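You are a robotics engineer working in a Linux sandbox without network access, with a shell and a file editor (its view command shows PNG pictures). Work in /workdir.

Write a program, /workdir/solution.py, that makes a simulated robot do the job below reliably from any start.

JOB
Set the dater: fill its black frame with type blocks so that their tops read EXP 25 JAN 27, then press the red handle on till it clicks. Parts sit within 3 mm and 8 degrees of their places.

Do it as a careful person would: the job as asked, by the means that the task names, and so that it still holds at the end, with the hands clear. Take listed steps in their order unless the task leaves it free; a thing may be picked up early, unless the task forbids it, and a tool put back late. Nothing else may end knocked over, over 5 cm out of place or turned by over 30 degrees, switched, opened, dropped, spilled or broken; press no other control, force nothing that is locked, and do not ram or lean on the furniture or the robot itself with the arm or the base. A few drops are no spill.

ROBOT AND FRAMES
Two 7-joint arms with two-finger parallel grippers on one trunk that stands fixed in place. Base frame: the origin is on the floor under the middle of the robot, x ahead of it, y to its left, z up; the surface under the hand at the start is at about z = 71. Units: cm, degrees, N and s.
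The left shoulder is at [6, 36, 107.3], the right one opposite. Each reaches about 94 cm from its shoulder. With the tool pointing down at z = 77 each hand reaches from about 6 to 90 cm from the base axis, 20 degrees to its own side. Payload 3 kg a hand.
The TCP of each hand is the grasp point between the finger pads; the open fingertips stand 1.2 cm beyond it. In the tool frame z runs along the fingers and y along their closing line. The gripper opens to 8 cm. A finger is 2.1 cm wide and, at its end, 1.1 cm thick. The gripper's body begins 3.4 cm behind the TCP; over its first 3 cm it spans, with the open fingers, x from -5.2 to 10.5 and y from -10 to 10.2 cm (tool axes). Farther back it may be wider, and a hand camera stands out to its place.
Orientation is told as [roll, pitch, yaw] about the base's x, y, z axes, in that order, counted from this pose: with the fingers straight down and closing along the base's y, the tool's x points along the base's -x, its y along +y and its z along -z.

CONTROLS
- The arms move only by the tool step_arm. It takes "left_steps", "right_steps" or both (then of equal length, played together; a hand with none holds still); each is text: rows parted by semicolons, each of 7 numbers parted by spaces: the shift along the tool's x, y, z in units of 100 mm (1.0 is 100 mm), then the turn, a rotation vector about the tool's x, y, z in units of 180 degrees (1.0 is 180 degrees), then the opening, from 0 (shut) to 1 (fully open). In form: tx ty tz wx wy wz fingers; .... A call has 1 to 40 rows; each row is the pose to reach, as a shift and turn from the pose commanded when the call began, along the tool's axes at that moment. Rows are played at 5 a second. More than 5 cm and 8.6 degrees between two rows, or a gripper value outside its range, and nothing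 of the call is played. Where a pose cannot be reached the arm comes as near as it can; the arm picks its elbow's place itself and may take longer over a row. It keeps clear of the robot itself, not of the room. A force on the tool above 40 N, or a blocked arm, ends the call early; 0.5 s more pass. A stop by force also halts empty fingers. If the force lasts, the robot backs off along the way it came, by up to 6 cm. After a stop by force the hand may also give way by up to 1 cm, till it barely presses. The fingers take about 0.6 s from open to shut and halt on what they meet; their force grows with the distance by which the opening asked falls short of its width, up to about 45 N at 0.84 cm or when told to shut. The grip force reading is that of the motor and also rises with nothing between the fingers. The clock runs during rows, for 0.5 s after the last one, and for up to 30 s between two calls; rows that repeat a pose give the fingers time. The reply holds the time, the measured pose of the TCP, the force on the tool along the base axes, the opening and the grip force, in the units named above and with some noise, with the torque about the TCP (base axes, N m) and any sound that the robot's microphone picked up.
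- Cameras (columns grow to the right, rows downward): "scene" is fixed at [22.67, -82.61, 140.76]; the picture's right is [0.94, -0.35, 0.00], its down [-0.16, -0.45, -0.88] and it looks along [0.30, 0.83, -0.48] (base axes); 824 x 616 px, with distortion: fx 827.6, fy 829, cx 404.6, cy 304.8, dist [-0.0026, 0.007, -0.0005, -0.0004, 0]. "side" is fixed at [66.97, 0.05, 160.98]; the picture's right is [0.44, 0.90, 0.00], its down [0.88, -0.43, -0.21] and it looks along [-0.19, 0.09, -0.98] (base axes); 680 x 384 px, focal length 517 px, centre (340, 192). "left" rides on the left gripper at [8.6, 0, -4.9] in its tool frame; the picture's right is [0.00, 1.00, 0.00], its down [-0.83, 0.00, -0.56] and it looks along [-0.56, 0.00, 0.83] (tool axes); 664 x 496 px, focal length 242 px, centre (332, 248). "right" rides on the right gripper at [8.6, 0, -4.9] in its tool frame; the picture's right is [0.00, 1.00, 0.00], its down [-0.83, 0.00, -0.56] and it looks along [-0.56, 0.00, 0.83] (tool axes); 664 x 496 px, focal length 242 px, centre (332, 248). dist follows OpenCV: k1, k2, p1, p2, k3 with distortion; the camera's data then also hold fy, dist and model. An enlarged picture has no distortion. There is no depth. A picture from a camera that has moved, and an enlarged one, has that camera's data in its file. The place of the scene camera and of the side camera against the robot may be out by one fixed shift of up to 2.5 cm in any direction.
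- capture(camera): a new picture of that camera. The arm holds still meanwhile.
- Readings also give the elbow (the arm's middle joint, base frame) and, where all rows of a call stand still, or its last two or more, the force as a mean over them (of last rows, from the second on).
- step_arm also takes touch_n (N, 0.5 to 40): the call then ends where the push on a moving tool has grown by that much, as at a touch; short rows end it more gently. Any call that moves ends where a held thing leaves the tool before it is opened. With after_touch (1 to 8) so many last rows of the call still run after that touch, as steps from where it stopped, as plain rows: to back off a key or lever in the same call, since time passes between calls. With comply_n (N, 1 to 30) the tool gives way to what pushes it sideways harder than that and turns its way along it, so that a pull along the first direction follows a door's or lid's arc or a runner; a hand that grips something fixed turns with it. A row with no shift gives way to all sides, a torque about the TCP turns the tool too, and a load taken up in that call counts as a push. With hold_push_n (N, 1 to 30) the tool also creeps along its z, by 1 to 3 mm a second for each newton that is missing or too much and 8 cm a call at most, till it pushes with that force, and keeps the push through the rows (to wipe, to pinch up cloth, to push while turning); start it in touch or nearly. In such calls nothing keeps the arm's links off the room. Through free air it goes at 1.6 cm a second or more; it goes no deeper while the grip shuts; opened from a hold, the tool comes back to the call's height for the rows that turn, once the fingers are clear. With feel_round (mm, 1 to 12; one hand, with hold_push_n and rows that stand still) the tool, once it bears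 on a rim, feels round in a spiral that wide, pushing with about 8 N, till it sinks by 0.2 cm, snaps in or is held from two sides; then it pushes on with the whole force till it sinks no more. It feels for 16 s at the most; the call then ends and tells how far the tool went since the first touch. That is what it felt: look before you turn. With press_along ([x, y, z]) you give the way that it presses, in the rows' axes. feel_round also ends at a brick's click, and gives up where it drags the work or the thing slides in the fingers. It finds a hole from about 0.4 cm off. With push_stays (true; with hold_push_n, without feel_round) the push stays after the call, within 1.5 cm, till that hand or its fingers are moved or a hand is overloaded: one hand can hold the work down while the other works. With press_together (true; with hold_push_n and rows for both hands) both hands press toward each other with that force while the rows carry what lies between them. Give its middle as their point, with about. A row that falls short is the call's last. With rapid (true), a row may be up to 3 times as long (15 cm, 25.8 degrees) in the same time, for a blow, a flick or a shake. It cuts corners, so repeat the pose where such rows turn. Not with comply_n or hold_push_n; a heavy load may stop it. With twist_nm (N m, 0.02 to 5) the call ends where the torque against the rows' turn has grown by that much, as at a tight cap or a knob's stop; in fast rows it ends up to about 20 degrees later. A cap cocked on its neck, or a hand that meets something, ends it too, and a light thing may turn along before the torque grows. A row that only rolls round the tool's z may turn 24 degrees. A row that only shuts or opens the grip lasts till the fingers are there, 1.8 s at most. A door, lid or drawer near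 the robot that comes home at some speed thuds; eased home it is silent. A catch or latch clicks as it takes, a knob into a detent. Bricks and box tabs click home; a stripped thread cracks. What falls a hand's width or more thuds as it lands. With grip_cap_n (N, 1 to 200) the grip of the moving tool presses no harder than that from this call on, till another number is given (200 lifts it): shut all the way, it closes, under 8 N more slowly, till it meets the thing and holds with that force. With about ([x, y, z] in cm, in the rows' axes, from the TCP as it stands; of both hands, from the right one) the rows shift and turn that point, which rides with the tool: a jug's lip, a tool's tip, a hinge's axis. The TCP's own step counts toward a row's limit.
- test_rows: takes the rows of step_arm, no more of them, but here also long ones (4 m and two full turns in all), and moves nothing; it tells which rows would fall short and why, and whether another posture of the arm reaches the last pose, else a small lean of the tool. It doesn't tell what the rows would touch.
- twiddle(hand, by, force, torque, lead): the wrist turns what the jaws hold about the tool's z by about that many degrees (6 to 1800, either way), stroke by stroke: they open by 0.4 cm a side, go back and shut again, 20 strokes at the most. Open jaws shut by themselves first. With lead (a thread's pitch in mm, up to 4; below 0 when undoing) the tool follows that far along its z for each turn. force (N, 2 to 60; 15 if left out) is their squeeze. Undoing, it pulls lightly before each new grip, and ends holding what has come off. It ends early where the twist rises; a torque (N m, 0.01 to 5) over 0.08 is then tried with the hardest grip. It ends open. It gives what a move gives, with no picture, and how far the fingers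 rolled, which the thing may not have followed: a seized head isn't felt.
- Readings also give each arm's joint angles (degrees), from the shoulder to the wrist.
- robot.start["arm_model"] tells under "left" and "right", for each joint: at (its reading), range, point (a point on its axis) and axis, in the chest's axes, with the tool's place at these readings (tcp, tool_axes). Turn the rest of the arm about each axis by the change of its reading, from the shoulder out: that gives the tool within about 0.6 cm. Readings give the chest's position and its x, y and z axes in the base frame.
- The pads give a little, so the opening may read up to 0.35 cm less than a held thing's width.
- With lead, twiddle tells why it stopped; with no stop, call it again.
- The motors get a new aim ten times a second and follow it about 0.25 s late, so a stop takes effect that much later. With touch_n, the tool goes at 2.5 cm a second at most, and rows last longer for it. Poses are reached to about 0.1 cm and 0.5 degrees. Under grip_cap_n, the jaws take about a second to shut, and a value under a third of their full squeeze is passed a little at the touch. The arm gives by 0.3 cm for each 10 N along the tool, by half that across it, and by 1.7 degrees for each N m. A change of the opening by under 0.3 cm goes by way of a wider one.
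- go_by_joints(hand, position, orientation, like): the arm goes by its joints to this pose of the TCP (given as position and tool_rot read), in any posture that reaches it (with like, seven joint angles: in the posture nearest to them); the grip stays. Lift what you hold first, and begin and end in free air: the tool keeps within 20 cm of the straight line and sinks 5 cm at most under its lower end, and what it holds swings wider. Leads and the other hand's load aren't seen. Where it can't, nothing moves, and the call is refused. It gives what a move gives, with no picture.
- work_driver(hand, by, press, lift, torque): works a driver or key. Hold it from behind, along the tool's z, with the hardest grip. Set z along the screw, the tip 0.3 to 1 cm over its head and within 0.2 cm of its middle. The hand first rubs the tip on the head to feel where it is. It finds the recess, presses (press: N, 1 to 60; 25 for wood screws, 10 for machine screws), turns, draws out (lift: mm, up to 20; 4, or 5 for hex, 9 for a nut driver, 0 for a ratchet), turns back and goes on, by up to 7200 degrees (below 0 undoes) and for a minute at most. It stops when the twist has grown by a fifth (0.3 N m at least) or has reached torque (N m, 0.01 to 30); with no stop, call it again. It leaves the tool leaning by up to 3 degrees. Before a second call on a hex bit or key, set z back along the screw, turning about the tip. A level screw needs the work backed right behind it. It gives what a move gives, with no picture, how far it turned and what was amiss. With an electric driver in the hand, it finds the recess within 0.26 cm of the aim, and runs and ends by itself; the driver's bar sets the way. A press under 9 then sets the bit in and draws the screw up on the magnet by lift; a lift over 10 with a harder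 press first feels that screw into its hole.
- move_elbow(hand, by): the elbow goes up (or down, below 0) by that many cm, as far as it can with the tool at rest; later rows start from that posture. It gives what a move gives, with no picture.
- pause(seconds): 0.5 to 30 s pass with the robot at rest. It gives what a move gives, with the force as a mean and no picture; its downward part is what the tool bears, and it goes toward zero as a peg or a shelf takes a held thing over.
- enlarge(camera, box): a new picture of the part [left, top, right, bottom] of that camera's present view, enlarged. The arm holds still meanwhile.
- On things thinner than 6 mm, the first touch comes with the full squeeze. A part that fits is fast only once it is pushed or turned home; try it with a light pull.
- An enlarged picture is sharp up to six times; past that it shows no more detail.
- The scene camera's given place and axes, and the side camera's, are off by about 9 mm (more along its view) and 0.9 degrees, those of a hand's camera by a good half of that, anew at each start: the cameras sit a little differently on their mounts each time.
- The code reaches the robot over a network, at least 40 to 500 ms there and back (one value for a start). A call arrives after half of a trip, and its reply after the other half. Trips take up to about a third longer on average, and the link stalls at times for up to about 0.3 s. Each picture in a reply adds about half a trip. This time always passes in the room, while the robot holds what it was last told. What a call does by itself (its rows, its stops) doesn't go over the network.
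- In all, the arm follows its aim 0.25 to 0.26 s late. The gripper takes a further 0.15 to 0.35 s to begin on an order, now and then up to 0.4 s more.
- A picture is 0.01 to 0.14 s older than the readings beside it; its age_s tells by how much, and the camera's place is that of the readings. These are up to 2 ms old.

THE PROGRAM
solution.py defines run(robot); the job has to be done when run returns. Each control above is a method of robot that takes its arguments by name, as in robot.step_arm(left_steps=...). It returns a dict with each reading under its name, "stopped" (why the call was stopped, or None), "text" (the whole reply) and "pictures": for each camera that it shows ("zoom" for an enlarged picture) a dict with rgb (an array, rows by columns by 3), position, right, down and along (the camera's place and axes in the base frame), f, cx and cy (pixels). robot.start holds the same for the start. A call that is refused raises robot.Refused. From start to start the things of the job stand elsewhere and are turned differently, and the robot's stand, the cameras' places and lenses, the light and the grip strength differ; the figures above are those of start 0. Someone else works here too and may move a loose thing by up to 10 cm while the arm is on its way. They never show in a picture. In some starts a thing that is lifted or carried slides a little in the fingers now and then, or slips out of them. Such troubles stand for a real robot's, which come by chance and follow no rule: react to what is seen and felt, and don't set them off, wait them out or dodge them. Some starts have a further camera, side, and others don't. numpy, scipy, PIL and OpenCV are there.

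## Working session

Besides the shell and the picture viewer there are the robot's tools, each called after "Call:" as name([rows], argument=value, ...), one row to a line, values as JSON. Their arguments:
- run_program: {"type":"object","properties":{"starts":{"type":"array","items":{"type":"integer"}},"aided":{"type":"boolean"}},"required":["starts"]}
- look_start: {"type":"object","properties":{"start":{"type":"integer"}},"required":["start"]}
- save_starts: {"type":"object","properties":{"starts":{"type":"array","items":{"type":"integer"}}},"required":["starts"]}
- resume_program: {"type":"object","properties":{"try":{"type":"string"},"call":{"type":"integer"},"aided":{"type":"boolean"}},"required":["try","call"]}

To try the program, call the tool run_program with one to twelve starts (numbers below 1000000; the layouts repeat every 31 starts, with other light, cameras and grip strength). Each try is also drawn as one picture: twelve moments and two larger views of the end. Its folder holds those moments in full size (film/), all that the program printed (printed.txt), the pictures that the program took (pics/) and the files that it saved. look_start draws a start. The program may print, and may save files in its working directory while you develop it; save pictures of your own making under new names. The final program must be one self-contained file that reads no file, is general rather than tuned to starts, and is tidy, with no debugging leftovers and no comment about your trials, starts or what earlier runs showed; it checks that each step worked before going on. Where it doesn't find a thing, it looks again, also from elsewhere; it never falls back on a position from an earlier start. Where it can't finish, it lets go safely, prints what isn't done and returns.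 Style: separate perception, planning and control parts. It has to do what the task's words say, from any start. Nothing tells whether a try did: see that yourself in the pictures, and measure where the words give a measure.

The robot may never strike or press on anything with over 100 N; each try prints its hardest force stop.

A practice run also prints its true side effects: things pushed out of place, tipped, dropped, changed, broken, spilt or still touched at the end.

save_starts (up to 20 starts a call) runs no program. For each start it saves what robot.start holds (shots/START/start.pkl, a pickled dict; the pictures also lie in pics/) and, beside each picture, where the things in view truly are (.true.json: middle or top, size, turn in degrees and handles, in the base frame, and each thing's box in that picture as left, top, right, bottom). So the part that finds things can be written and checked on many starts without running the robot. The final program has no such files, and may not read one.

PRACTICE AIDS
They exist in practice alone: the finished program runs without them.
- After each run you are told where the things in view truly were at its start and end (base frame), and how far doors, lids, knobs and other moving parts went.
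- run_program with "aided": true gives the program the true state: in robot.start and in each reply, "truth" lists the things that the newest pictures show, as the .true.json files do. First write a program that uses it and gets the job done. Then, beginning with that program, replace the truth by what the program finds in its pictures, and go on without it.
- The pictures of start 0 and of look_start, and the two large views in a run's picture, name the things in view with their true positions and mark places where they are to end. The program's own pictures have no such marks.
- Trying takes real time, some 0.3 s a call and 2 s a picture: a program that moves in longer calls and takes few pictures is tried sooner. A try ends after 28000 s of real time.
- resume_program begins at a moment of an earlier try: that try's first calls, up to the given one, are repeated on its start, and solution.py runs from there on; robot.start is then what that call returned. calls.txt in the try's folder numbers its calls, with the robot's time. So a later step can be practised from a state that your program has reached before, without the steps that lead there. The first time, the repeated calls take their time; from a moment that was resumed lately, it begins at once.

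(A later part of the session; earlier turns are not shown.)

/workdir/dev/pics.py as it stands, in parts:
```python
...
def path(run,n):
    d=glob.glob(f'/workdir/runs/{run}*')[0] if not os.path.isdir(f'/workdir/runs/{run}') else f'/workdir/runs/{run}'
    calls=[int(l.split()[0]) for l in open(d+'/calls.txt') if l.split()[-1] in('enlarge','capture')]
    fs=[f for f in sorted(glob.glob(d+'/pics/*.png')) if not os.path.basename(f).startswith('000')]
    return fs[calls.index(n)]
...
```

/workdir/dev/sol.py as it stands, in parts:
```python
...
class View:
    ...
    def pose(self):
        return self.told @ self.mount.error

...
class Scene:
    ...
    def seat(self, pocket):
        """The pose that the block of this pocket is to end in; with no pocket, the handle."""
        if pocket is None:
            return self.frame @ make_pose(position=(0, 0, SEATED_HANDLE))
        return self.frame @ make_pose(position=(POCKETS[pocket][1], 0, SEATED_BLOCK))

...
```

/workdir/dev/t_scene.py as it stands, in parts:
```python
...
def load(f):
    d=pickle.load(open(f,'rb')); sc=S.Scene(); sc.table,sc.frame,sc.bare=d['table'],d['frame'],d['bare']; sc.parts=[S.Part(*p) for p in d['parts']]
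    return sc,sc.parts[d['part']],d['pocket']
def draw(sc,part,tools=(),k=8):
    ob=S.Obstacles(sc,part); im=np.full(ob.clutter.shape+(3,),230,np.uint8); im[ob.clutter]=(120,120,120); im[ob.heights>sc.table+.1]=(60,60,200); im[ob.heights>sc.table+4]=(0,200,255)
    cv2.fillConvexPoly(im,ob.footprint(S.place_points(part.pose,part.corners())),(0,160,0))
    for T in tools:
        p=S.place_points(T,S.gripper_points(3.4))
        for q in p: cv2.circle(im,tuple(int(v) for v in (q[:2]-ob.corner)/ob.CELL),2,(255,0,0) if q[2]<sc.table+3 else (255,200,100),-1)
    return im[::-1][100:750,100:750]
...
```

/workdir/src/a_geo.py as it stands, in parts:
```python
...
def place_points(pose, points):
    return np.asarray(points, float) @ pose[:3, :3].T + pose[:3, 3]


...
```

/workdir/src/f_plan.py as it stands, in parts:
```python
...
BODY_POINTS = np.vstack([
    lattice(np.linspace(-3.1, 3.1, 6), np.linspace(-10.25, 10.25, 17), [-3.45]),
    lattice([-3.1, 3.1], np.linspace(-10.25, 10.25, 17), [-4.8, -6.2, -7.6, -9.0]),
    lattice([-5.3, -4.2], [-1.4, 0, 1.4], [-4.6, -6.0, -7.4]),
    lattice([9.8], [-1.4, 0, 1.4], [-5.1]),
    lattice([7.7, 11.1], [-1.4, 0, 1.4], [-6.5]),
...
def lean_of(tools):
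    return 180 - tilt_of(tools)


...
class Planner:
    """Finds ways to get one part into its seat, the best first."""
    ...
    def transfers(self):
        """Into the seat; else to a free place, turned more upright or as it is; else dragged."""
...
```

```bash
cd /workdir; grep -n -B4 -A1 'met something' runs/027_start66/log.txt runs/027_start67/log.txt | cut -c1-260 | sed 's/runs.027_//'; sed -n '/SABOTAGE/,/443/p' runs/027_start68/log.txt | grep -v ' hold#' | cut -c1-200 | head -48
```

```text
start66/log.txt-115- 686.4 calibrated right doubt 0.034 mount [ 0.15  0.22 -0.53] [ 0.32 -0.03  0.25] z [74.38 74.39 74.39]
start66/log.txt-116- 691.4   glance#390 JAN seen [57.99 -12.84 72.34 | 160.6 t90.0] res 44 err[ 0.08 -0.04 -0.06] yaw69.1 tilt 90
start66/log.txt-117- 701.1    #396 {'touch_n': 4.0} [57.85, -12.72, 73.29] [0.0, -0.2, 0.8] 3.45 ['stopped in row 2 (right hand): the force on the tool changed by as much as was asked; the commanded pose now l']
start66/log.txt-118- 702.8    #398 {'touch_n': 4.0} [57.86, -12.73, 73.24] [-0.2, 0.2, 1.5] 3.45 ['stopped in row 3 (right hand): the force on the tool changed by as much as was asked; the commanded pose now l']
start66/log.txt:119: 702.8 !! Setback the fingers met something on their way down in reach_for
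start66/log.txt-120- 728.6   glance#413 JAN seen [58.00 -12.81 72.34 | 160.6 t90.0] res 35 err[ 0.08 -0.01 -0.06] yaw-118.4 tilt 90
--
start66/log.txt-122- 758.2   glance#426 JAN MISSED [58.00 -12.81 72.34 | 160.6 t90.0] res 35 err[ 0.08 -0.01 -0.06] yaw-118.4 tilt 90
start66/log.txt-123- 768.3   glance#432 JAN seen [58.00 -12.83 72.34 | 160.7 t90.0] res 35 err[ 0.08 -0.04 -0.06] yaw-50.7 tilt 90
start66/log.txt-124- 783.5    #439 {'touch_n': 4.0} [56.99, -12.48, 74.36] [-0.7, 0.4, 1.0] 3.45 ['stopped in row 18 (right hand): the force on the tool changed by as much as was asked; the commanded pose now ']
start66/log.txt-125- 785.0    #441 {'touch_n': 4.0} [56.99, -12.48, 74.36] [-0.3, 0.3, 0.4] 3.45 ['stopped in row 2 (right hand): the force on the tool changed by as much as was asked; the commanded pose now l']
start66/log.txt:126: 785.0 !! Setback the fingers met something on their way down in reach_for
start66/log.txt-127- 808.7   glance#456 JAN seen [58.00 -12.83 72.34 | 160.7 t90.0] res 35 err[ 0.08 -0.03 -0.06] yaw116.8 tilt 90
--
start67/log.txt-25- 112.8   plan STOPOVER cost 19.6 fitter open 3.4 tool [76.02 25.35 72.66 | -114.3 l30.0] grasp [ 1.02  0.   -0.2 ] goal [70.00 9.50 73.94 | -100.0 t0.0]
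start67/log.txt-26- 121.0   glance#76 2 seen [76.09 25.51 71.64 | -114.3 t90.0] res 44 err[ 0.08 -0.05 -0.06] yaw-1.2 tilt 90
start67/log.txt-27- 129.1    #82 {'touch_n': 4.0} [75.83, 25.3, 72.93] [0.0, -0.2, -0.5] 3.43 ['stopped in row 3 (left hand): the force on the tool changed by as much as was asked; the commanded pose now li']
start67/log.txt-28- 130.2    #84 {'touch_n': 4.0} [75.85, 25.31, 72.93] [-0.5, 0.0, 0.4] 3.43 ['stopped in row 2 (left hand): the force on the tool changed by as much as was asked; the commanded pose now li']
start67/log.txt:29: 130.2 !! Setback the fingers met something on their way down in reach_for
start67/log.txt-30- 151.0   glance#99 2 seen [76.15 25.48 71.64 | -114.4 t90.0] res 34 err[ 0.13 -0.08 -0.06] yaw56.2 tilt 90
  91.7 !! SABOTAGE lean 25 [55.24 18.98 80.81 | -33.9 t25.1]
  93.5 !! Dropped sabotage in fit
  93.5    TRUE [([71.6, 11.3, 72.5], 32.0, 0), ([57.0, 11.3, 72.5], 43.0, 104)]
  93.5 !! search 2 near [55.12 19.09 80.87]
  98.1    found#60 ['[71.67 11.29 74.04 | 32.1 t0.0]', '[56.51 12.76 72.16 | -42.9 t103.5]']
 103.5   glance#63 2 seen [56.56 12.74 72.10 | -43.3 t103.9] res 34 err[ 0.02  0.06 -0.04] yaw-0.4 tilt 104
 118.5   plan STOPOVER cost 32.2 fitter open 0.0 tool [56.90 11.73 74.93 | -75.0 l0.0] grasp [ 2.2  -1.18 -1.72] goal [50.19 19.10 72.10 | -43.3 t103.9]
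 124.8   glance#76 2 seen [56.56 12.74 72.10 | -43.3 t103.9] res 34 err[ 0.02  0.06 -0.04] yaw-0.4 tilt 104
 132.1 !! drag [56.56 12.74 72.10 | -43.3 t103.9] -> [50.19 19.10 72.10 | -43.3 t103.9]
 137.2    #81 {'hold_push_n': 3} [51.37, 17.2, 73.22] [0.2, 0.0, -0.7] 0.0 []
 139.2   glance#83 2 MISSED [50.19 19.10 72.10 | -43.3 t103.9] res 0 err[-6.74  5.72  0.76] yaw125.6 tilt 90
 143.6   glance#87 2 MISSED [50.19 19.10 72.10 | -43.3 t103.9] res 0 err[-6.74  5.72  0.76] yaw125.6 tilt 90
 147.9   glance#90 2 MISSED [50.19 19.10 72.10 | -43.3 t103.9] res 0 err[-6.74  5.72  0.76] yaw125.6 tilt 90
 153.0   glance#93 2 MISSED [50.19 19.10 72.10 | -43.3 t103.9] res 0 err[-6.74  5.72  0.76] yaw125.6 tilt 90
 157.7   glance#96 2 MISSED [57.14 13.58 71.74 | -82.2 t90.0] res 8 err[-0.06  0.09  0.04] yaw164.8 tilt 90
 163.2   glance#99 2 seen [57.19 13.52 71.74 | -81.5 t90.0] res 11 err[0.01 0.04 0.04] yaw-157.0 tilt 90
 181.5   plan STOPOVER cost 47.3 HELPER open 3.4 tool [57.41 12.04 72.70 | 98.5 l0.0] grasp [ 0.96 -0.   -1.5 ] goal [65.50 12.50 71.74 | -160.0 t90.0]
 216.9 calibrated right doubt 0.048 mount [ 0.25  0.09 -0.95] [ 0.49  0.01 -0.27] z [74.03 74.04]
 223.4   glance#128 2 MISSED [57.19 13.52 71.74 | -81.5 t90.0] res 11 err[0.01 0.04 0.04] yaw-157.0 tilt 90
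 233.5   glance#134 2 seen [57.10 13.56 71.74 | -81.7 t90.0] res 10 err[-0.08  0.08  0.04] yaw-8.9 tilt 90
 247.8    #140 {'touch_n': 4.0} [57.36, 12.1, 73.39] [-0.8, 0.5, 0.8] 3.38 ['stopped in row 21 (right hand): the force on the tool changed by as much as was asked; the commanded pose now ']
 249.3    #142 {'touch_n': 4.0} [57.38, 12.09, 73.4] [-0.3, 0.2, 1.0] 3.38 ['stopped in row 2 (right hand): the force on the tool changed by as much as was asked; the commanded pose now l']
 249.3 !! Setback the fingers met something on their way down in reach_for
 271.6   glance#157 2 MISSED [57.10 13.56 71.74 | -81.7 t90.0] res 10 err[-0.08  0.08  0.04] yaw-8.9 tilt 90
 284.7   glance#162 2 MISSED [57.10 13.56 71.74 | -81.7 t90.0] res 10 err[-0.08  0.08  0.04] yaw-8.9 tilt 90
 292.1   glance#165 2 MISSED [57.10 13.56 71.74 | -81.7 t90.0] res 10 err[-0.08  0.08  0.04] yaw-8.9 tilt 90
 295.9   glance#168 2 seen [71.55 11.39 74.04 | 32.2 t0.0] res 41 err[-0.05  0.09  0.04] yaw0.2 tilt 0
 295.9   plan final cost 0.0 fitter open 3.4 tool [71.55 11.39 73.84 | 32.2 l0.0] grasp [ 0.   0.  -0.2] goal [64.59 23.53 74.63 | -135.0 t0.0]
 312.1   glance#176 2 seen [71.65 11.32 74.04 | 32.1 t0.0] res 42 err[0.05 0.02 0.04] yaw0.1 tilt 0
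 320.9   grip 2 gap 2.11 at [71.85 11.17 73.84 | 32.0 l0.2]
 339.7    #193 {'touch_n': 4.0} [64.47, 23.47, 75.47] [-0.3, 0.0, -0.3] 2.11 ['stopped in row 11 (left hand): the force on the tool changed by as much as was asked; the commanded pose now l']
 341.7   touch at [-0.01 -0.07  0.17]
 341.7   in True [-0.04 -0.06  0.25]
 345.5   glance#199 2 seen [64.63 23.56 74.56 | -134.6 t0.8] res 42 err[ 0.13 -0.06 -0.04] yaw0.4 tilt 0
 345.5 == 5 2
 350.4   glance#203 5 seen [65.08 5.32 74.04 | -78.2 t0.0] res 47 err[0.18 0.02 0.04] yaw-0.2 tilt 0
 350.4   plan final cost 1.4 fitter open 3.4 tool [65.14 5.03 73.84 | -78.2 l0.0] grasp [ 0.3  0.  -0.2] goal [63.31 22.25 74.63 | -135.0 t0.0]
 358.2   glance#206 5 seen [65.03 5.35 74.04 | -78.3 t0.0] res 43 err[0.13 0.05 0.04] yaw-0.3 tilt 0
 367.3   grip 5 gap 2.08 at [65.17 5.17 73.96 | -78.3 l0.2]
 381.9   touch at [0.   0.06 0.23]
 381.9   in True [-0.01  0.03  0.24]
 385.8   glance#225 5 seen [63.32 22.23 74.54 | -135.1 t0.8] res 41 err[ 0.1   0.01 -0.06] yaw-0.1 tilt 0
 385.8 == 2 4
 385.8    TRUE [([64.6, 23.5, 73.1], -135.0, 0), ([57.4, 12.0, 71.7], -83.0, 90)]
 385.8 !! search 2 near None
 397.2    found#233 ['[64.66 23.51 74.55 | -134.1 t0.8]', '[57.44 13.27 71.23 | -82.0 t89.8]']
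 400.9   glance#236 2 seen [57.21 13.52 71.74 | -81.8 t90.0] res 11 err[0.03 0.04 0.04] yaw8.9 tilt 90
 419.2   plan STOPOVER cost 47.6 fitter open 3.4 tool [57.43 12.04 72.70 | -81.8 l0.0] grasp [ 0.96  0.   -1.5 ] goal [67.00 11.00 71.74 | -100.0 t90.0]
```

```bash
cd /workdir; python3 dev/pics.py 027_start66 390 413 432 456 027_start67 60 76 99 027_start68 63 99 134 236 027_start62 315 318 321 325 328
```

```text
(no output)
```

View /workdir/dev/t1.png

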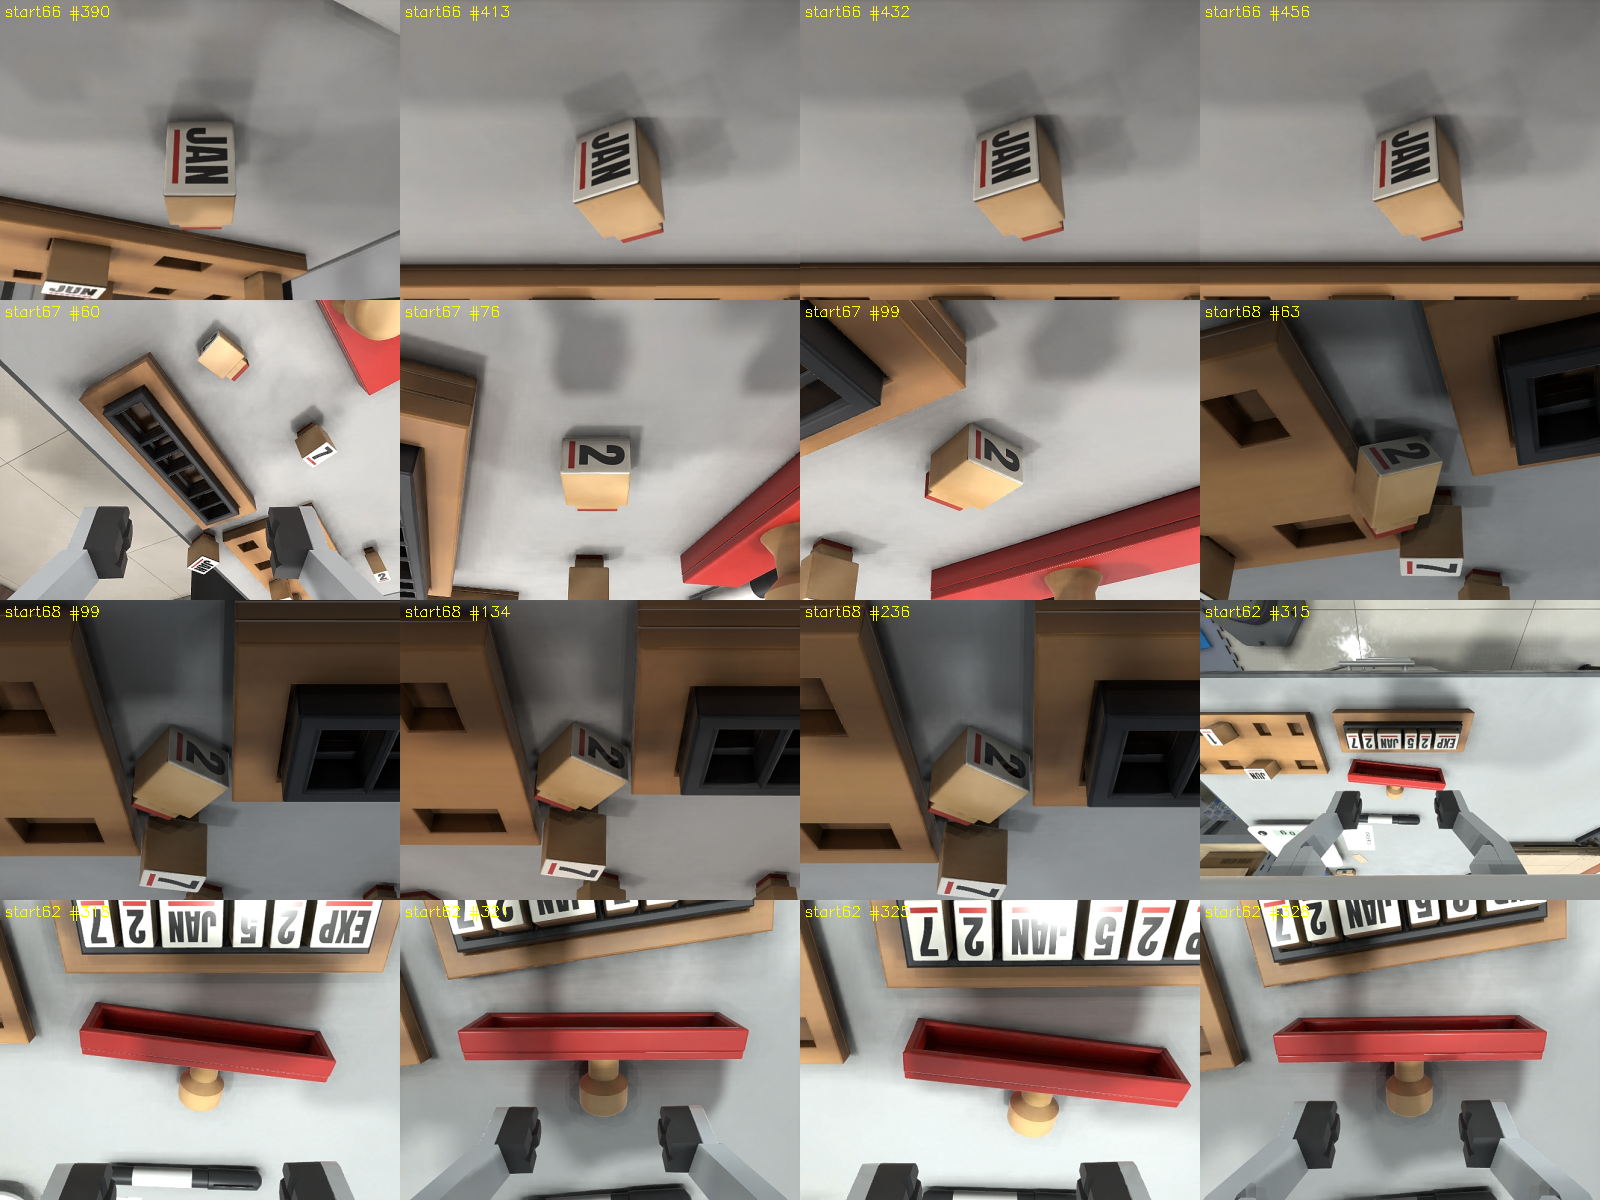

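```bash
cd /workdir; export OMP_NUM_THREADS=1 OPENBLAS_NUM_THREADS=1; ls runs/027_start6[678]/*.pkl | tr '\n' ' '; cat > /tmp/v.py <<'EOF'
import sys; sys.path.insert(0,'/workdir/dev'); from t_scene import *
ims=[]
for f,sh in (('027_start67/scene1',0),('027_start66/scene4',0),('027_start66/scene5',1),('027_start68/scene2',0)):
    sc,b,k=load(f'runs/{f}.pkl')
    shun=[last] if sh else []
    p=S.Planner(sc,b,sc.seat(k),L,R,shun).transfers()[0]; last=T=b.pose@p.grasp
    print(f,b.name,b.pose[:3,3],p.cost,T[:3,3],S.lean_of(T),T[:3,2],T[:3,0])
    P=S.place_points(T,S.BODY_POINTS); i=np.argsort(P[:,2])[:6]; print(np.c_[S.BODY_POINTS[i],P[i]])
    ims.append(cv2.resize(draw(sc,b,[T]),(520,520),interpolation=cv2.INTER_AREA))
cv2.imwrite('dev/t2.png',np.vstack([np.hstack(ims[:2]),np.hstack(ims[2:])]))
EOF
python3 /tmp/v.py
```

```text
runs/027_start66/scene1.pkl runs/027_start66/scene2.pkl runs/027_start66/scene3.pkl runs/027_start66/scene4.pkl runs/027_start66/scene5.pkl runs/027_start66/scene6.pkl runs/027_start66/scene7.pkl runs/027_start67/scene1.pkl runs/027_start67/scene2.pkl runs/027_start67/scene3.pkl runs/027_start68/scene1.pkl runs/027_start68/scene10.pkl runs/027_start68/scene2.pkl runs/027_start68/scene3.pkl runs/027_start68/scene4.pkl runs/027_start68/scene5.pkl runs/027_start68/scene6.pkl runs/027_start68/scene7.pkl runs/027_start68/scene8.pkl runs/027_start68/scene9.pkl 027_start67/scene1 2 [76.1 25.5 71.6] 19.621123509889568 [76.  25.4 72.7] 30.00000000000307 [-0.2 -0.5 -0.9] [ 0.4  0.8 -0.5]
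[[ 9.8  0.  -5.1 80.6 35.4 72.2]
 [ 9.8 -1.4 -5.1 79.3 36.  72.2]
 [ 9.8  1.4 -5.1 81.8 34.8 72.2]
 [11.1 -1.4 -6.5 80.  37.7 72.7]
 [11.1  0.  -6.5 81.3 37.1 72.7]
 [11.1  1.4 -6.5 82.6 36.5 72.7]]
027_start66/scene4 JAN [ 57.9 -12.9  72.3] 23.531100092142434 [ 57.7 -12.9  73. ] 30.000000000000796 [-0.5  0.2 -0.9] [ 0.8 -0.3 -0.5]
[[  9.8  -1.4  -5.1  68.6 -15.2  72.5]
 [  9.8   0.   -5.1  68.1 -16.5  72.5]
 [  9.8   1.4  -5.1  67.7 -17.8  72.5]
 [ 11.1  -1.4  -6.5  70.3 -15.8  73. ]
 [ 11.1   0.   -6.5  69.9 -17.1  73. ]
 [ 11.1   1.4  -6.5  69.4 -18.4  73. ]]
027_start66/scene5 JAN [ 58.  -12.8  72.3] 25.29387999159244 [ 57.  -12.4  73. ] 55.00000000000645 [-0.8  0.3 -0.6] [-0.5  0.2  0.8]
[[ -5.3   1.4  -4.6  63.8 -13.4  71.2]
 [ -5.3   0.   -4.6  63.4 -14.7  71.2]
 [ -5.3  -1.4  -4.6  62.9 -16.   71.2]
 [ -5.3   1.4  -6.   64.9 -13.8  72.1]
 [ -5.3   0.   -6.   64.5 -15.1  72.1]
 [ -5.3  -1.4  -6.   64.  -16.4  72.1]]
027_start68/scene2 2 [57.2 13.5 71.7] 44.830959908131405 [57.4 12.  72.7] 0.0 [ 0. -0. -1.] [-0.1  1.  -0. ]
[[  3.1 -10.2  -3.5  46.8  13.6  76.1]
 [  3.1  -9.   -3.5  48.1  13.8  76.1]
 [  3.1  -7.7  -3.5  49.4  14.   76.1]
 [  1.9 -10.2  -3.5  47.   12.4  76.1]
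 [  1.9  -9.   -3.5  48.3  12.6  76.1]
 [  3.1  -6.4  -3.5  50.6  14.2  76.1]]
```

View /workdir/dev/t2.png

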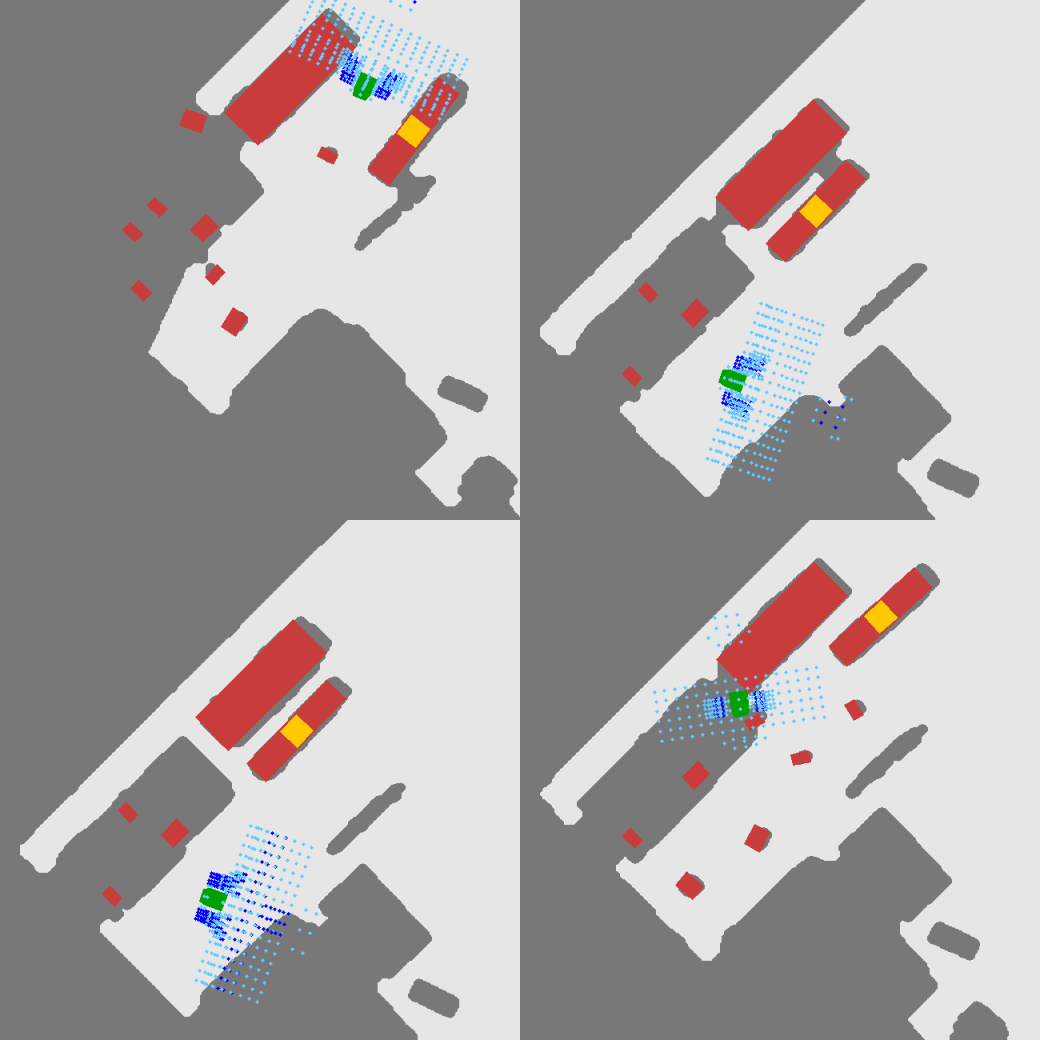

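```bash
cd /workdir; sed -n '/112.8/,/130.2/p' runs/027_start67/log.txt | cut -c1-420; sed -n '76,86p' runs/027_start67/calls.txt | tr '\n' ';'; ls runs/027_start67/film
```

```text
 112.8   plan STOPOVER cost 19.6 fitter open 3.4 tool [76.02 25.35 72.66 | -114.3 l30.0] grasp [ 1.02  0.   -0.2 ] goal [70.00 9.50 73.94 | -100.0 t0.0]
 121.0   glance#76 2 seen [76.09 25.51 71.64 | -114.3 t90.0] res 44 err[ 0.08 -0.05 -0.06] yaw-1.2 tilt 90
 129.1    #82 {'touch_n': 4.0} [75.83, 25.3, 72.93] [0.0, -0.2, -0.5] 3.43 ['stopped in row 3 (left hand): the force on the tool changed by as much as was asked; the commanded pose now li']
 130.2    #84 {'touch_n': 4.0} [75.85, 25.31, 72.93] [-0.5, 0.0, 0.4] 3.43 ['stopped in row 2 (left hand): the force on the tool changed by as much as was asked; the commanded pose now li']
76 121.0 s enlarge;77 121.7 s test_rows;78 122.8 s step_arm;79 122.9 s test_rows;80 127.9 s step_arm;81 127.9 s test_rows;82 129.1 s step_arm;83 129.2 s test_rows;84 130.2 s step_arm;85 132.0 s step_arm;86 134.8 s step_arm;00_0s.png
01_22s.png
02_51s.png
03_78s.png
04_111s.png
05_143s.png
06_180s.png
07_225s.png
08_283s.png
09_358s.png
10_444s.png
11_541s.png
```

```bash
cd /workdir; for f in runs/02[1257]*/log.txt; do awk -v f=$f '/plan STOPOVER/{p=$0; t=""} /touch_n/{t=t" T"$6} / grip /{ if(p!=""){match(p,/tool \[[^]]*\]/); a=substr(p,RSTART,RLENGTH); match(p,/grasp \[[^]]*\]/); g=substr(p,RSTART,RLENGTH); match($0,/at \[[^]]*\]/); split(a,z," "); if(z[4]<73.3) print substr(f,6,11),a,g,substr($0,RSTART,RLENGTH),t; p=""} }' $f; done | head -40
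```

```text
021_start14 tool [63.83 8.56 72.71 | -18.6 l30.7] grasp [ 1.02  0.   -0.2 ] at [63.91 8.51 72.83 | -18.5 l30.5] 
021_start17 tool [56.56 4.01 72.83 | 14.4 l30.3] grasp [-1.02  0.   -0.2 ] at [56.63 4.08 72.79 | 15.1 l30.3]  T4.1,
021_start17 tool [73.48 12.14 72.64 | -29.5 l0.8] grasp [ 0.96  0.   -1.1 ] at [73.51 11.98 72.68 | -29.6 l0.3] 
021_start17 tool [72.23 11.00 72.71 | 0.2 l35.8] grasp [ 1.05  0.   -0.8 ] at [72.21 11.10 72.83 | -0.0 l35.7] 
021_start17 tool [72.48 8.80 72.61 | 19.2 l0.3] grasp [ 0.96 -0.   -1.1 ] at [72.50 8.83 72.68 | 19.2 l0.2] 
021_start17 tool [67.80 10.78 72.72 | -159.9 l35.3] grasp [ 1.05  0.   -0.8 ] at [67.87 10.82 72.64 | -159.7 l35.3] 
021_start3/ tool [77.48 0.20 72.72 | -64.5 l5.0] grasp [ 1.05 -0.   -1.1 ] at [77.48 0.18 72.81 | -64.4 l5.0] 
021_start3/ tool [70.85 -4.75 72.63 | -139.4 l0.2] grasp [ 0.96 -0.   -1.1 ] at [70.86 -4.71 72.69 | -139.7 l0.3] 
021_start3/ tool [70.86 -4.86 72.62 | -140.0 l0.3] grasp [ 0.96 -0.   -1.1 ] at [70.88 -4.80 72.60 | -140.0 l0.4] 
021_start3/ tool [70.77 -5.24 72.73 | 19.8 l35.0] grasp [ 1.05  0.   -0.8 ] at [70.80 -5.31 72.74 | 19.9 l35.3] 
021_start6/ tool [53.18 16.81 72.33 | -138.0 l0.5] grasp [ 0.66  0.   -1.5 ] at [53.29 16.79 72.36 | -137.8 l0.7] 
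021_start6/ tool [64.65 12.38 72.75 | 179.7 l35.2] grasp [ 1.05  0.   -0.8 ] at [64.74 12.31 72.81 | 179.3 l35.5] 
021_start9/ tool [60.82 -6.16 72.69 | 147.5 l30.4] grasp [-1.02  0.   -0.2 ] at [60.88 -6.29 72.71 | 147.8 l30.7] 
022_start34 tool [69.46 -6.77 72.64 | -67.8 l0.0] grasp [ 0.96 -0.   -1.1 ] at [69.49 -6.71 72.65 | -67.9 l0.1] 
022_start34 tool [80.59 26.81 72.73 | 79.8 l35.0] grasp [ 1.05  0.   -0.8 ] at [80.64 26.70 72.62 | 79.8 l34.9] 
022_start37 tool [52.17 17.30 72.64 | -33.3 l0.0] grasp [ 0.96 -0.   -1.1 ] at [52.25 17.37 72.60 | -33.5 l0.1] 
022_start37 tool [63.77 12.64 72.71 | -179.8 l30.0] grasp [ 1.02  0.   -0.2 ] at [63.76 12.57 72.78 | -179.8 l29.9] 
022_start40 tool [60.76 -5.02 72.85 | -62.4 l15.0] grasp [ 1.19  0.   -1.1 ] at [60.77 -5.03 72.85 | -62.7 l14.9] 
022_start40 tool [60.47 -5.60 72.62 | -132.1 l0.0] grasp [ 0.96  0.   -1.1 ] at [60.40 -5.62 72.59 | -132.5 l0.0] 
022_start40 tool [60.82 -5.58 72.68 | -160.0 l30.0] grasp [ 1.02  0.   -0.2 ] at [60.84 -5.42 72.71 | -159.7 l30.0] 
022_start40 tool [66.49 9.50 72.98 | -166.2 l30.0] grasp [ 0.    0.92 -0.2 ] at [66.47 9.43 73.12 | -166.3 l30.1]  T9.42,
022_start40 tool [77.44 13.59 73.00 | -109.7 l35.0] grasp [ 0.    0.95 -0.5 ] at [77.45 13.59 72.96 | -109.8 l35.2] 
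022_start43 tool [80.69 8.25 72.58 | -94.9 l15.0] grasp [-0.89  0.   -1.5 ] at [80.74 8.23 72.57 | -94.6 l15.1] 
022_start43 tool [75.09 1.83 72.65 | -19.1 l0.0] grasp [-0.96  0.   -0.5 ] at [75.10 1.83 72.68 | -19.1 l0.1] 
022_start43 tool [73.85 -0.24 72.65 | -40.8 l0.0] grasp [-0.96  0.   -1.1 ] at [73.81 -0.22 72.66 | -40.9 l0.3] 
022_start43 tool [73.77 -0.25 72.65 | -40.3 l0.0] grasp [-0.96  0.   -1.1 ] at [73.80 -0.27 72.59 | -40.2 l0.2] 
022_start43 tool [73.75 -0.20 72.65 | -39.5 l0.0] grasp [-0.96  0.   -1.1 ] at [73.76 -0.22 72.60 | -39.9 l0.1] 
022_start43 tool [73.81 -0.15 72.65 | -40.1 l0.0] grasp [-0.96  0.   -1.1 ] at [73.81 -0.22 72.68 | -40.5 l0.0] 
022_start43 tool [73.81 -0.17 72.65 | -40.2 l0.0] grasp [-0.96  0.   -1.1 ] at [73.89 -0.23 72.63 | -40.6 l0.2] 
022_start43 tool [73.86 -0.16 72.65 | -39.1 l0.0] grasp [-0.96  0.   -1.1 ] at [73.82 -0.12 72.71 | -39.7 l0.1] 
022_start43 tool [73.89 -0.21 72.65 | -39.4 l0.0] grasp [-0.96  0.   -1.1 ] at [73.85 -0.26 72.67 | -39.7 l0.4] 
022_start43 tool [73.76 -0.24 72.65 | -39.6 l0.0] grasp [-0.96  0.   -1.1 ] at [73.74 -0.22 72.61 | -39.8 l0.1] 
022_start43 tool [73.82 -0.22 72.65 | -40.3 l0.0] grasp [-0.96  0.   -1.1 ] at [73.79 -0.25 72.72 | -40.2 l0.2] 
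022_start43 tool [73.83 -0.23 72.65 | -39.5 l0.0] grasp [-0.96  0.   -1.1 ] at [73.85 -0.22 72.59 | -39.8 l0.0] 
025_start44 tool [59.78 -22.00 73.05 | 133.3 l30.0] grasp [ 0.62  0.   -0.2 ] at [60.05 -22.18 73.23 | 133.4 l29.6]  T-22.18, T-22.18,
027_start65 tool [80.68 21.13 72.35 | 14.2 l0.0] grasp [ 0.   0.3 -1.5] at [80.70 21.11 72.27 | 14.1 l0.4] 
027_start65 tool [77.95 26.22 73.00 | 30.3 l35.0] grasp [ 0.    0.95 -0.5 ] at [77.91 26.24 72.97 | 30.4 l35.2] 
027_start66 tool [76.00 18.58 73.04 | -130.1 l20.0] grasp [ 0.   0.  -2.1] at [75.99 18.62 73.07 | -130.0 l20.1] 
027_start66 tool [75.84 26.80 72.99 | -109.1 l35.0] grasp [-0.   -0.95 -0.5 ] at [75.84 26.77 72.94 | -109.6 l34.9] 
027_start66 tool [57.24 -12.56 72.94 | -19.3 l0.0] grasp [ 0.6 -0.  -0.8] at [57.26 -12.50 72.73 | -19.3 l0.3] 
```

```bash
cd /workdir; sed -n '/655.5/,/800/p' runs/027_start68/log.txt | cut -c1-160; python3 dev/pics.py 027_start68 157 162 165 $(sed -n '/655.5/,/745/p' runs/027_start68/log.txt | grep -o 'glance#[0-9]*' | cut -d'#' -f2 | head -5)
```

```text
 655.5   plan STOPOVER cost 54.7 fitter open 3.4 tool [57.39 12.43 72.73 | -81.6 l25.0] grasp [ 0.99  0.   -1.1 ] goal [64.00 6.50 71.74 | -160.0 t90.0]
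 667.0   glance#375 2 MISSED [57.23 13.52 71.74 | -81.6 t90.0] res 11 err[0.05 0.03 0.04] yaw0.5 tilt 90
 672.5   glance#379 2 MISSED [57.23 13.52 71.74 | -81.6 t90.0] res 11 err[0.05 0.03 0.04] yaw0.5 tilt 90
 678.1   glance#382 2 MISSED [57.23 13.52 71.74 | -81.6 t90.0] res 11 err[0.05 0.03 0.04] yaw0.5 tilt 90
 684.9   glance#385 2 MISSED [57.23 13.52 71.74 | -81.6 t90.0] res 11 err[0.05 0.03 0.04] yaw0.5 tilt 90
 684.9    TRUE [([64.6, 23.5, 73.1], -135.0, 0), ([57.4, 12.0, 71.7], -83.0, 90)]
 684.9 !! search 2 near [57.21 13.53 71.74]
 715.9    found#402 ['[64.65 23.56 74.64 | -134.9 t0.4]', '[57.19 13.47 71.74 | -81.5 t90.0]']
 721.6   glance#405 2 seen [57.20 13.53 71.74 | -81.6 t90.0] res 11 err[0.01 0.04 0.04] yaw127.1 tilt 90
 740.4   plan STOPOVER cost 52.6 fitter open 3.4 tool [57.41 12.04 72.69 | -81.6 l20.0] grasp [ 0.95  0.   -1.5 ] goal [64.00 6.50 71.74 | -160.0 t90.0]
 751.2   glance#418 2 MISSED [57.20 13.53 71.74 | -81.6 t90.0] res 11 err[0.01 0.04 0.04] yaw127.1 tilt 90
 756.4   glance#422 2 MISSED [57.20 13.53 71.74 | -81.6 t90.0] res 11 err[0.01 0.04 0.04] yaw127.1 tilt 90
 761.9   glance#425 2 MISSED [57.20 13.53 71.74 | -81.6 t90.0] res 11 err[0.01 0.04 0.04] yaw127.1 tilt 90
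 768.7   glance#428 2 MISSED [57.20 13.53 71.74 | -81.6 t90.0] res 11 err[0.01 0.04 0.04] yaw127.1 tilt 90
 768.7    TRUE [([64.6, 23.5, 73.1], -135.0, 0), ([57.4, 12.0, 71.7], -83.0, 90)]
 768.7 !! search 2 near [57.19 13.47 71.74]
 799.0    found#445 ['[64.63 23.55 74.65 | -134.9 t0.4]', '[57.17 13.53 71.74 | -81.7 t90.0]']
 804.4   glance#448 2 seen [57.18 13.55 71.74 | -81.3 t90.0] res 11 err[0.01 0.07 0.04] yaw-148.9 tilt 90
 822.1   plan STOPOVER cost 52.6 fitter open 3.4 tool [57.41 12.07 72.69 | -81.3 l20.0] grasp [ 0.95  0.   -1.5 ] goal [64.00 6.50 71.74 | -160.0 t90.0]
 832.3   glance#461 2 MISSED [57.18 13.55 71.74 | -81.3 t90.0] res 11 err[0.01 0.07 0.04] yaw-148.9 tilt 90
 837.5   glance#465 2 MISSED [57.18 13.55 71.74 | -81.3 t90.0] res 11 err[0.01 0.07 0.04] yaw-148.9 tilt 90
 842.8   glance#468 2 MISSED [57.18 13.55 71.74 | -81.3 t90.0] res 11 err[0.01 0.07 0.04] yaw-148.9 tilt 90
 849.9   glance#471 2 MISSED [57.18 13.55 71.74 | -81.3 t90.0] res 11 err[0.01 0.07 0.04] yaw-148.9 tilt 90
 849.9    TRUE [([64.6, 23.5, 73.1], -135.0, 0), ([57.4, 12.0, 71.7], -83.0, 90)]
 849.9 !! search 2 near [57.17 13.53 71.74]
 880.0    found#488 ['[64.63 23.55 74.66 | -134.9 t0.6]', '[57.23 13.58 71.74 | -81.5 t90.0]']
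 885.3   glance#491 2 seen [57.20 13.52 71.74 | -81.6 t90.0] res 11 err[0.02 0.04 0.04] yaw-168.8 tilt 90
 903.4   plan STOPOVER cost 52.6 fitter open 3.4 tool [57.42 12.04 72.69 | -81.6 l20.0] grasp [ 0.95  0.   -1.5 ] goal [64.00 6.50 71.74 | -160.0 t90.0]
 914.2   glance#504 2 MISSED [57.20 13.52 71.74 | -81.6 t90.0] res 11 err[0.02 0.04 0.04] yaw-168.8 tilt 90
 920.1   glance#508 2 MISSED [57.20 13.52 71.74 | -81.6 t90.0] res 11 err[0.02 0.04 0.04] yaw-168.8 tilt 90
 925.5   glance#511 2 MISSED [57.20 13.52 71.74 | -81.6 t90.0] res 11 err[0.02 0.04 0.04] yaw-168.8 tilt 90
 932.3   glance#514 2 MISSED [57.20 13.52 71.74 | -81.6 t90.0] res 11 err[0.02 0.04 0.04] yaw-168.8 tilt 90
 932.3    TRUE [([64.6, 23.5, 73.1], -135.0, 0), ([57.4, 12.0, 71.7], -83.0, 90)]
 932.3 !! search 2 near [57.23 13.58 71.74]
 962.9    found#531 ['[64.65 23.54 74.69 | -134.9 t0.6]', '[57.21 13.49 71.74 | -81.6 t90.0]']
 968.6   glance#534 2 seen [57.19 13.53 71.74 | -81.3 t90.0] res 11 err[0.02 0.04 0.04] yaw-140.8 tilt 90
 987.0   plan STOPOVER cost 52.6 fitter open 3.4 tool [57.42 12.04 72.69 | -81.3 l20.0] grasp [ 0.95  0.   -1.5 ] goal [64.00 6.50 71.74 | -160.0 t90.0]
 997.5   glance#547 2 MISSED [57.19 13.53 71.74 | -81.3 t90.0] res 11 err[0.02 0.04 0.04] yaw-140.8 tilt 90
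1002.4   glance#551 2 MISSED [57.19 13.53 71.74 | -81.3 t90.0] res 11 err[0.02 0.04 0.04] yaw-140.8 tilt 90
1008.0   glance#554 2 MISSED [57.19 13.53 71.74 | -81.3 t90.0] res 11 err[0.02 0.04 0.04] yaw-140.8 tilt 90
1015.1   glance#557 2 MISSED [57.19 13.53 71.74 | -81.3 t90.0] res 11 err[0.02 0.04 0.04] yaw-140.8 tilt 90
1015.1    TRUE [([64.6, 23.5, 73.1], -135.0, 0), ([57.4, 12.0, 71.7], -83.0, 90)]
1015.1 !! search 2 near [57.21 13.49 71.74]
1045.2    found#574 ['[64.64 23.53 74.68 | -134.9 t0.6]', '[57.18 13.51 71.74 | -81.5 t90.0]']
1045.2 !! Unfinished the 2 block could not be fitted: the fingers met something on their way down in bring
1050.4 end calls 575 real 1057 cpu 279
```

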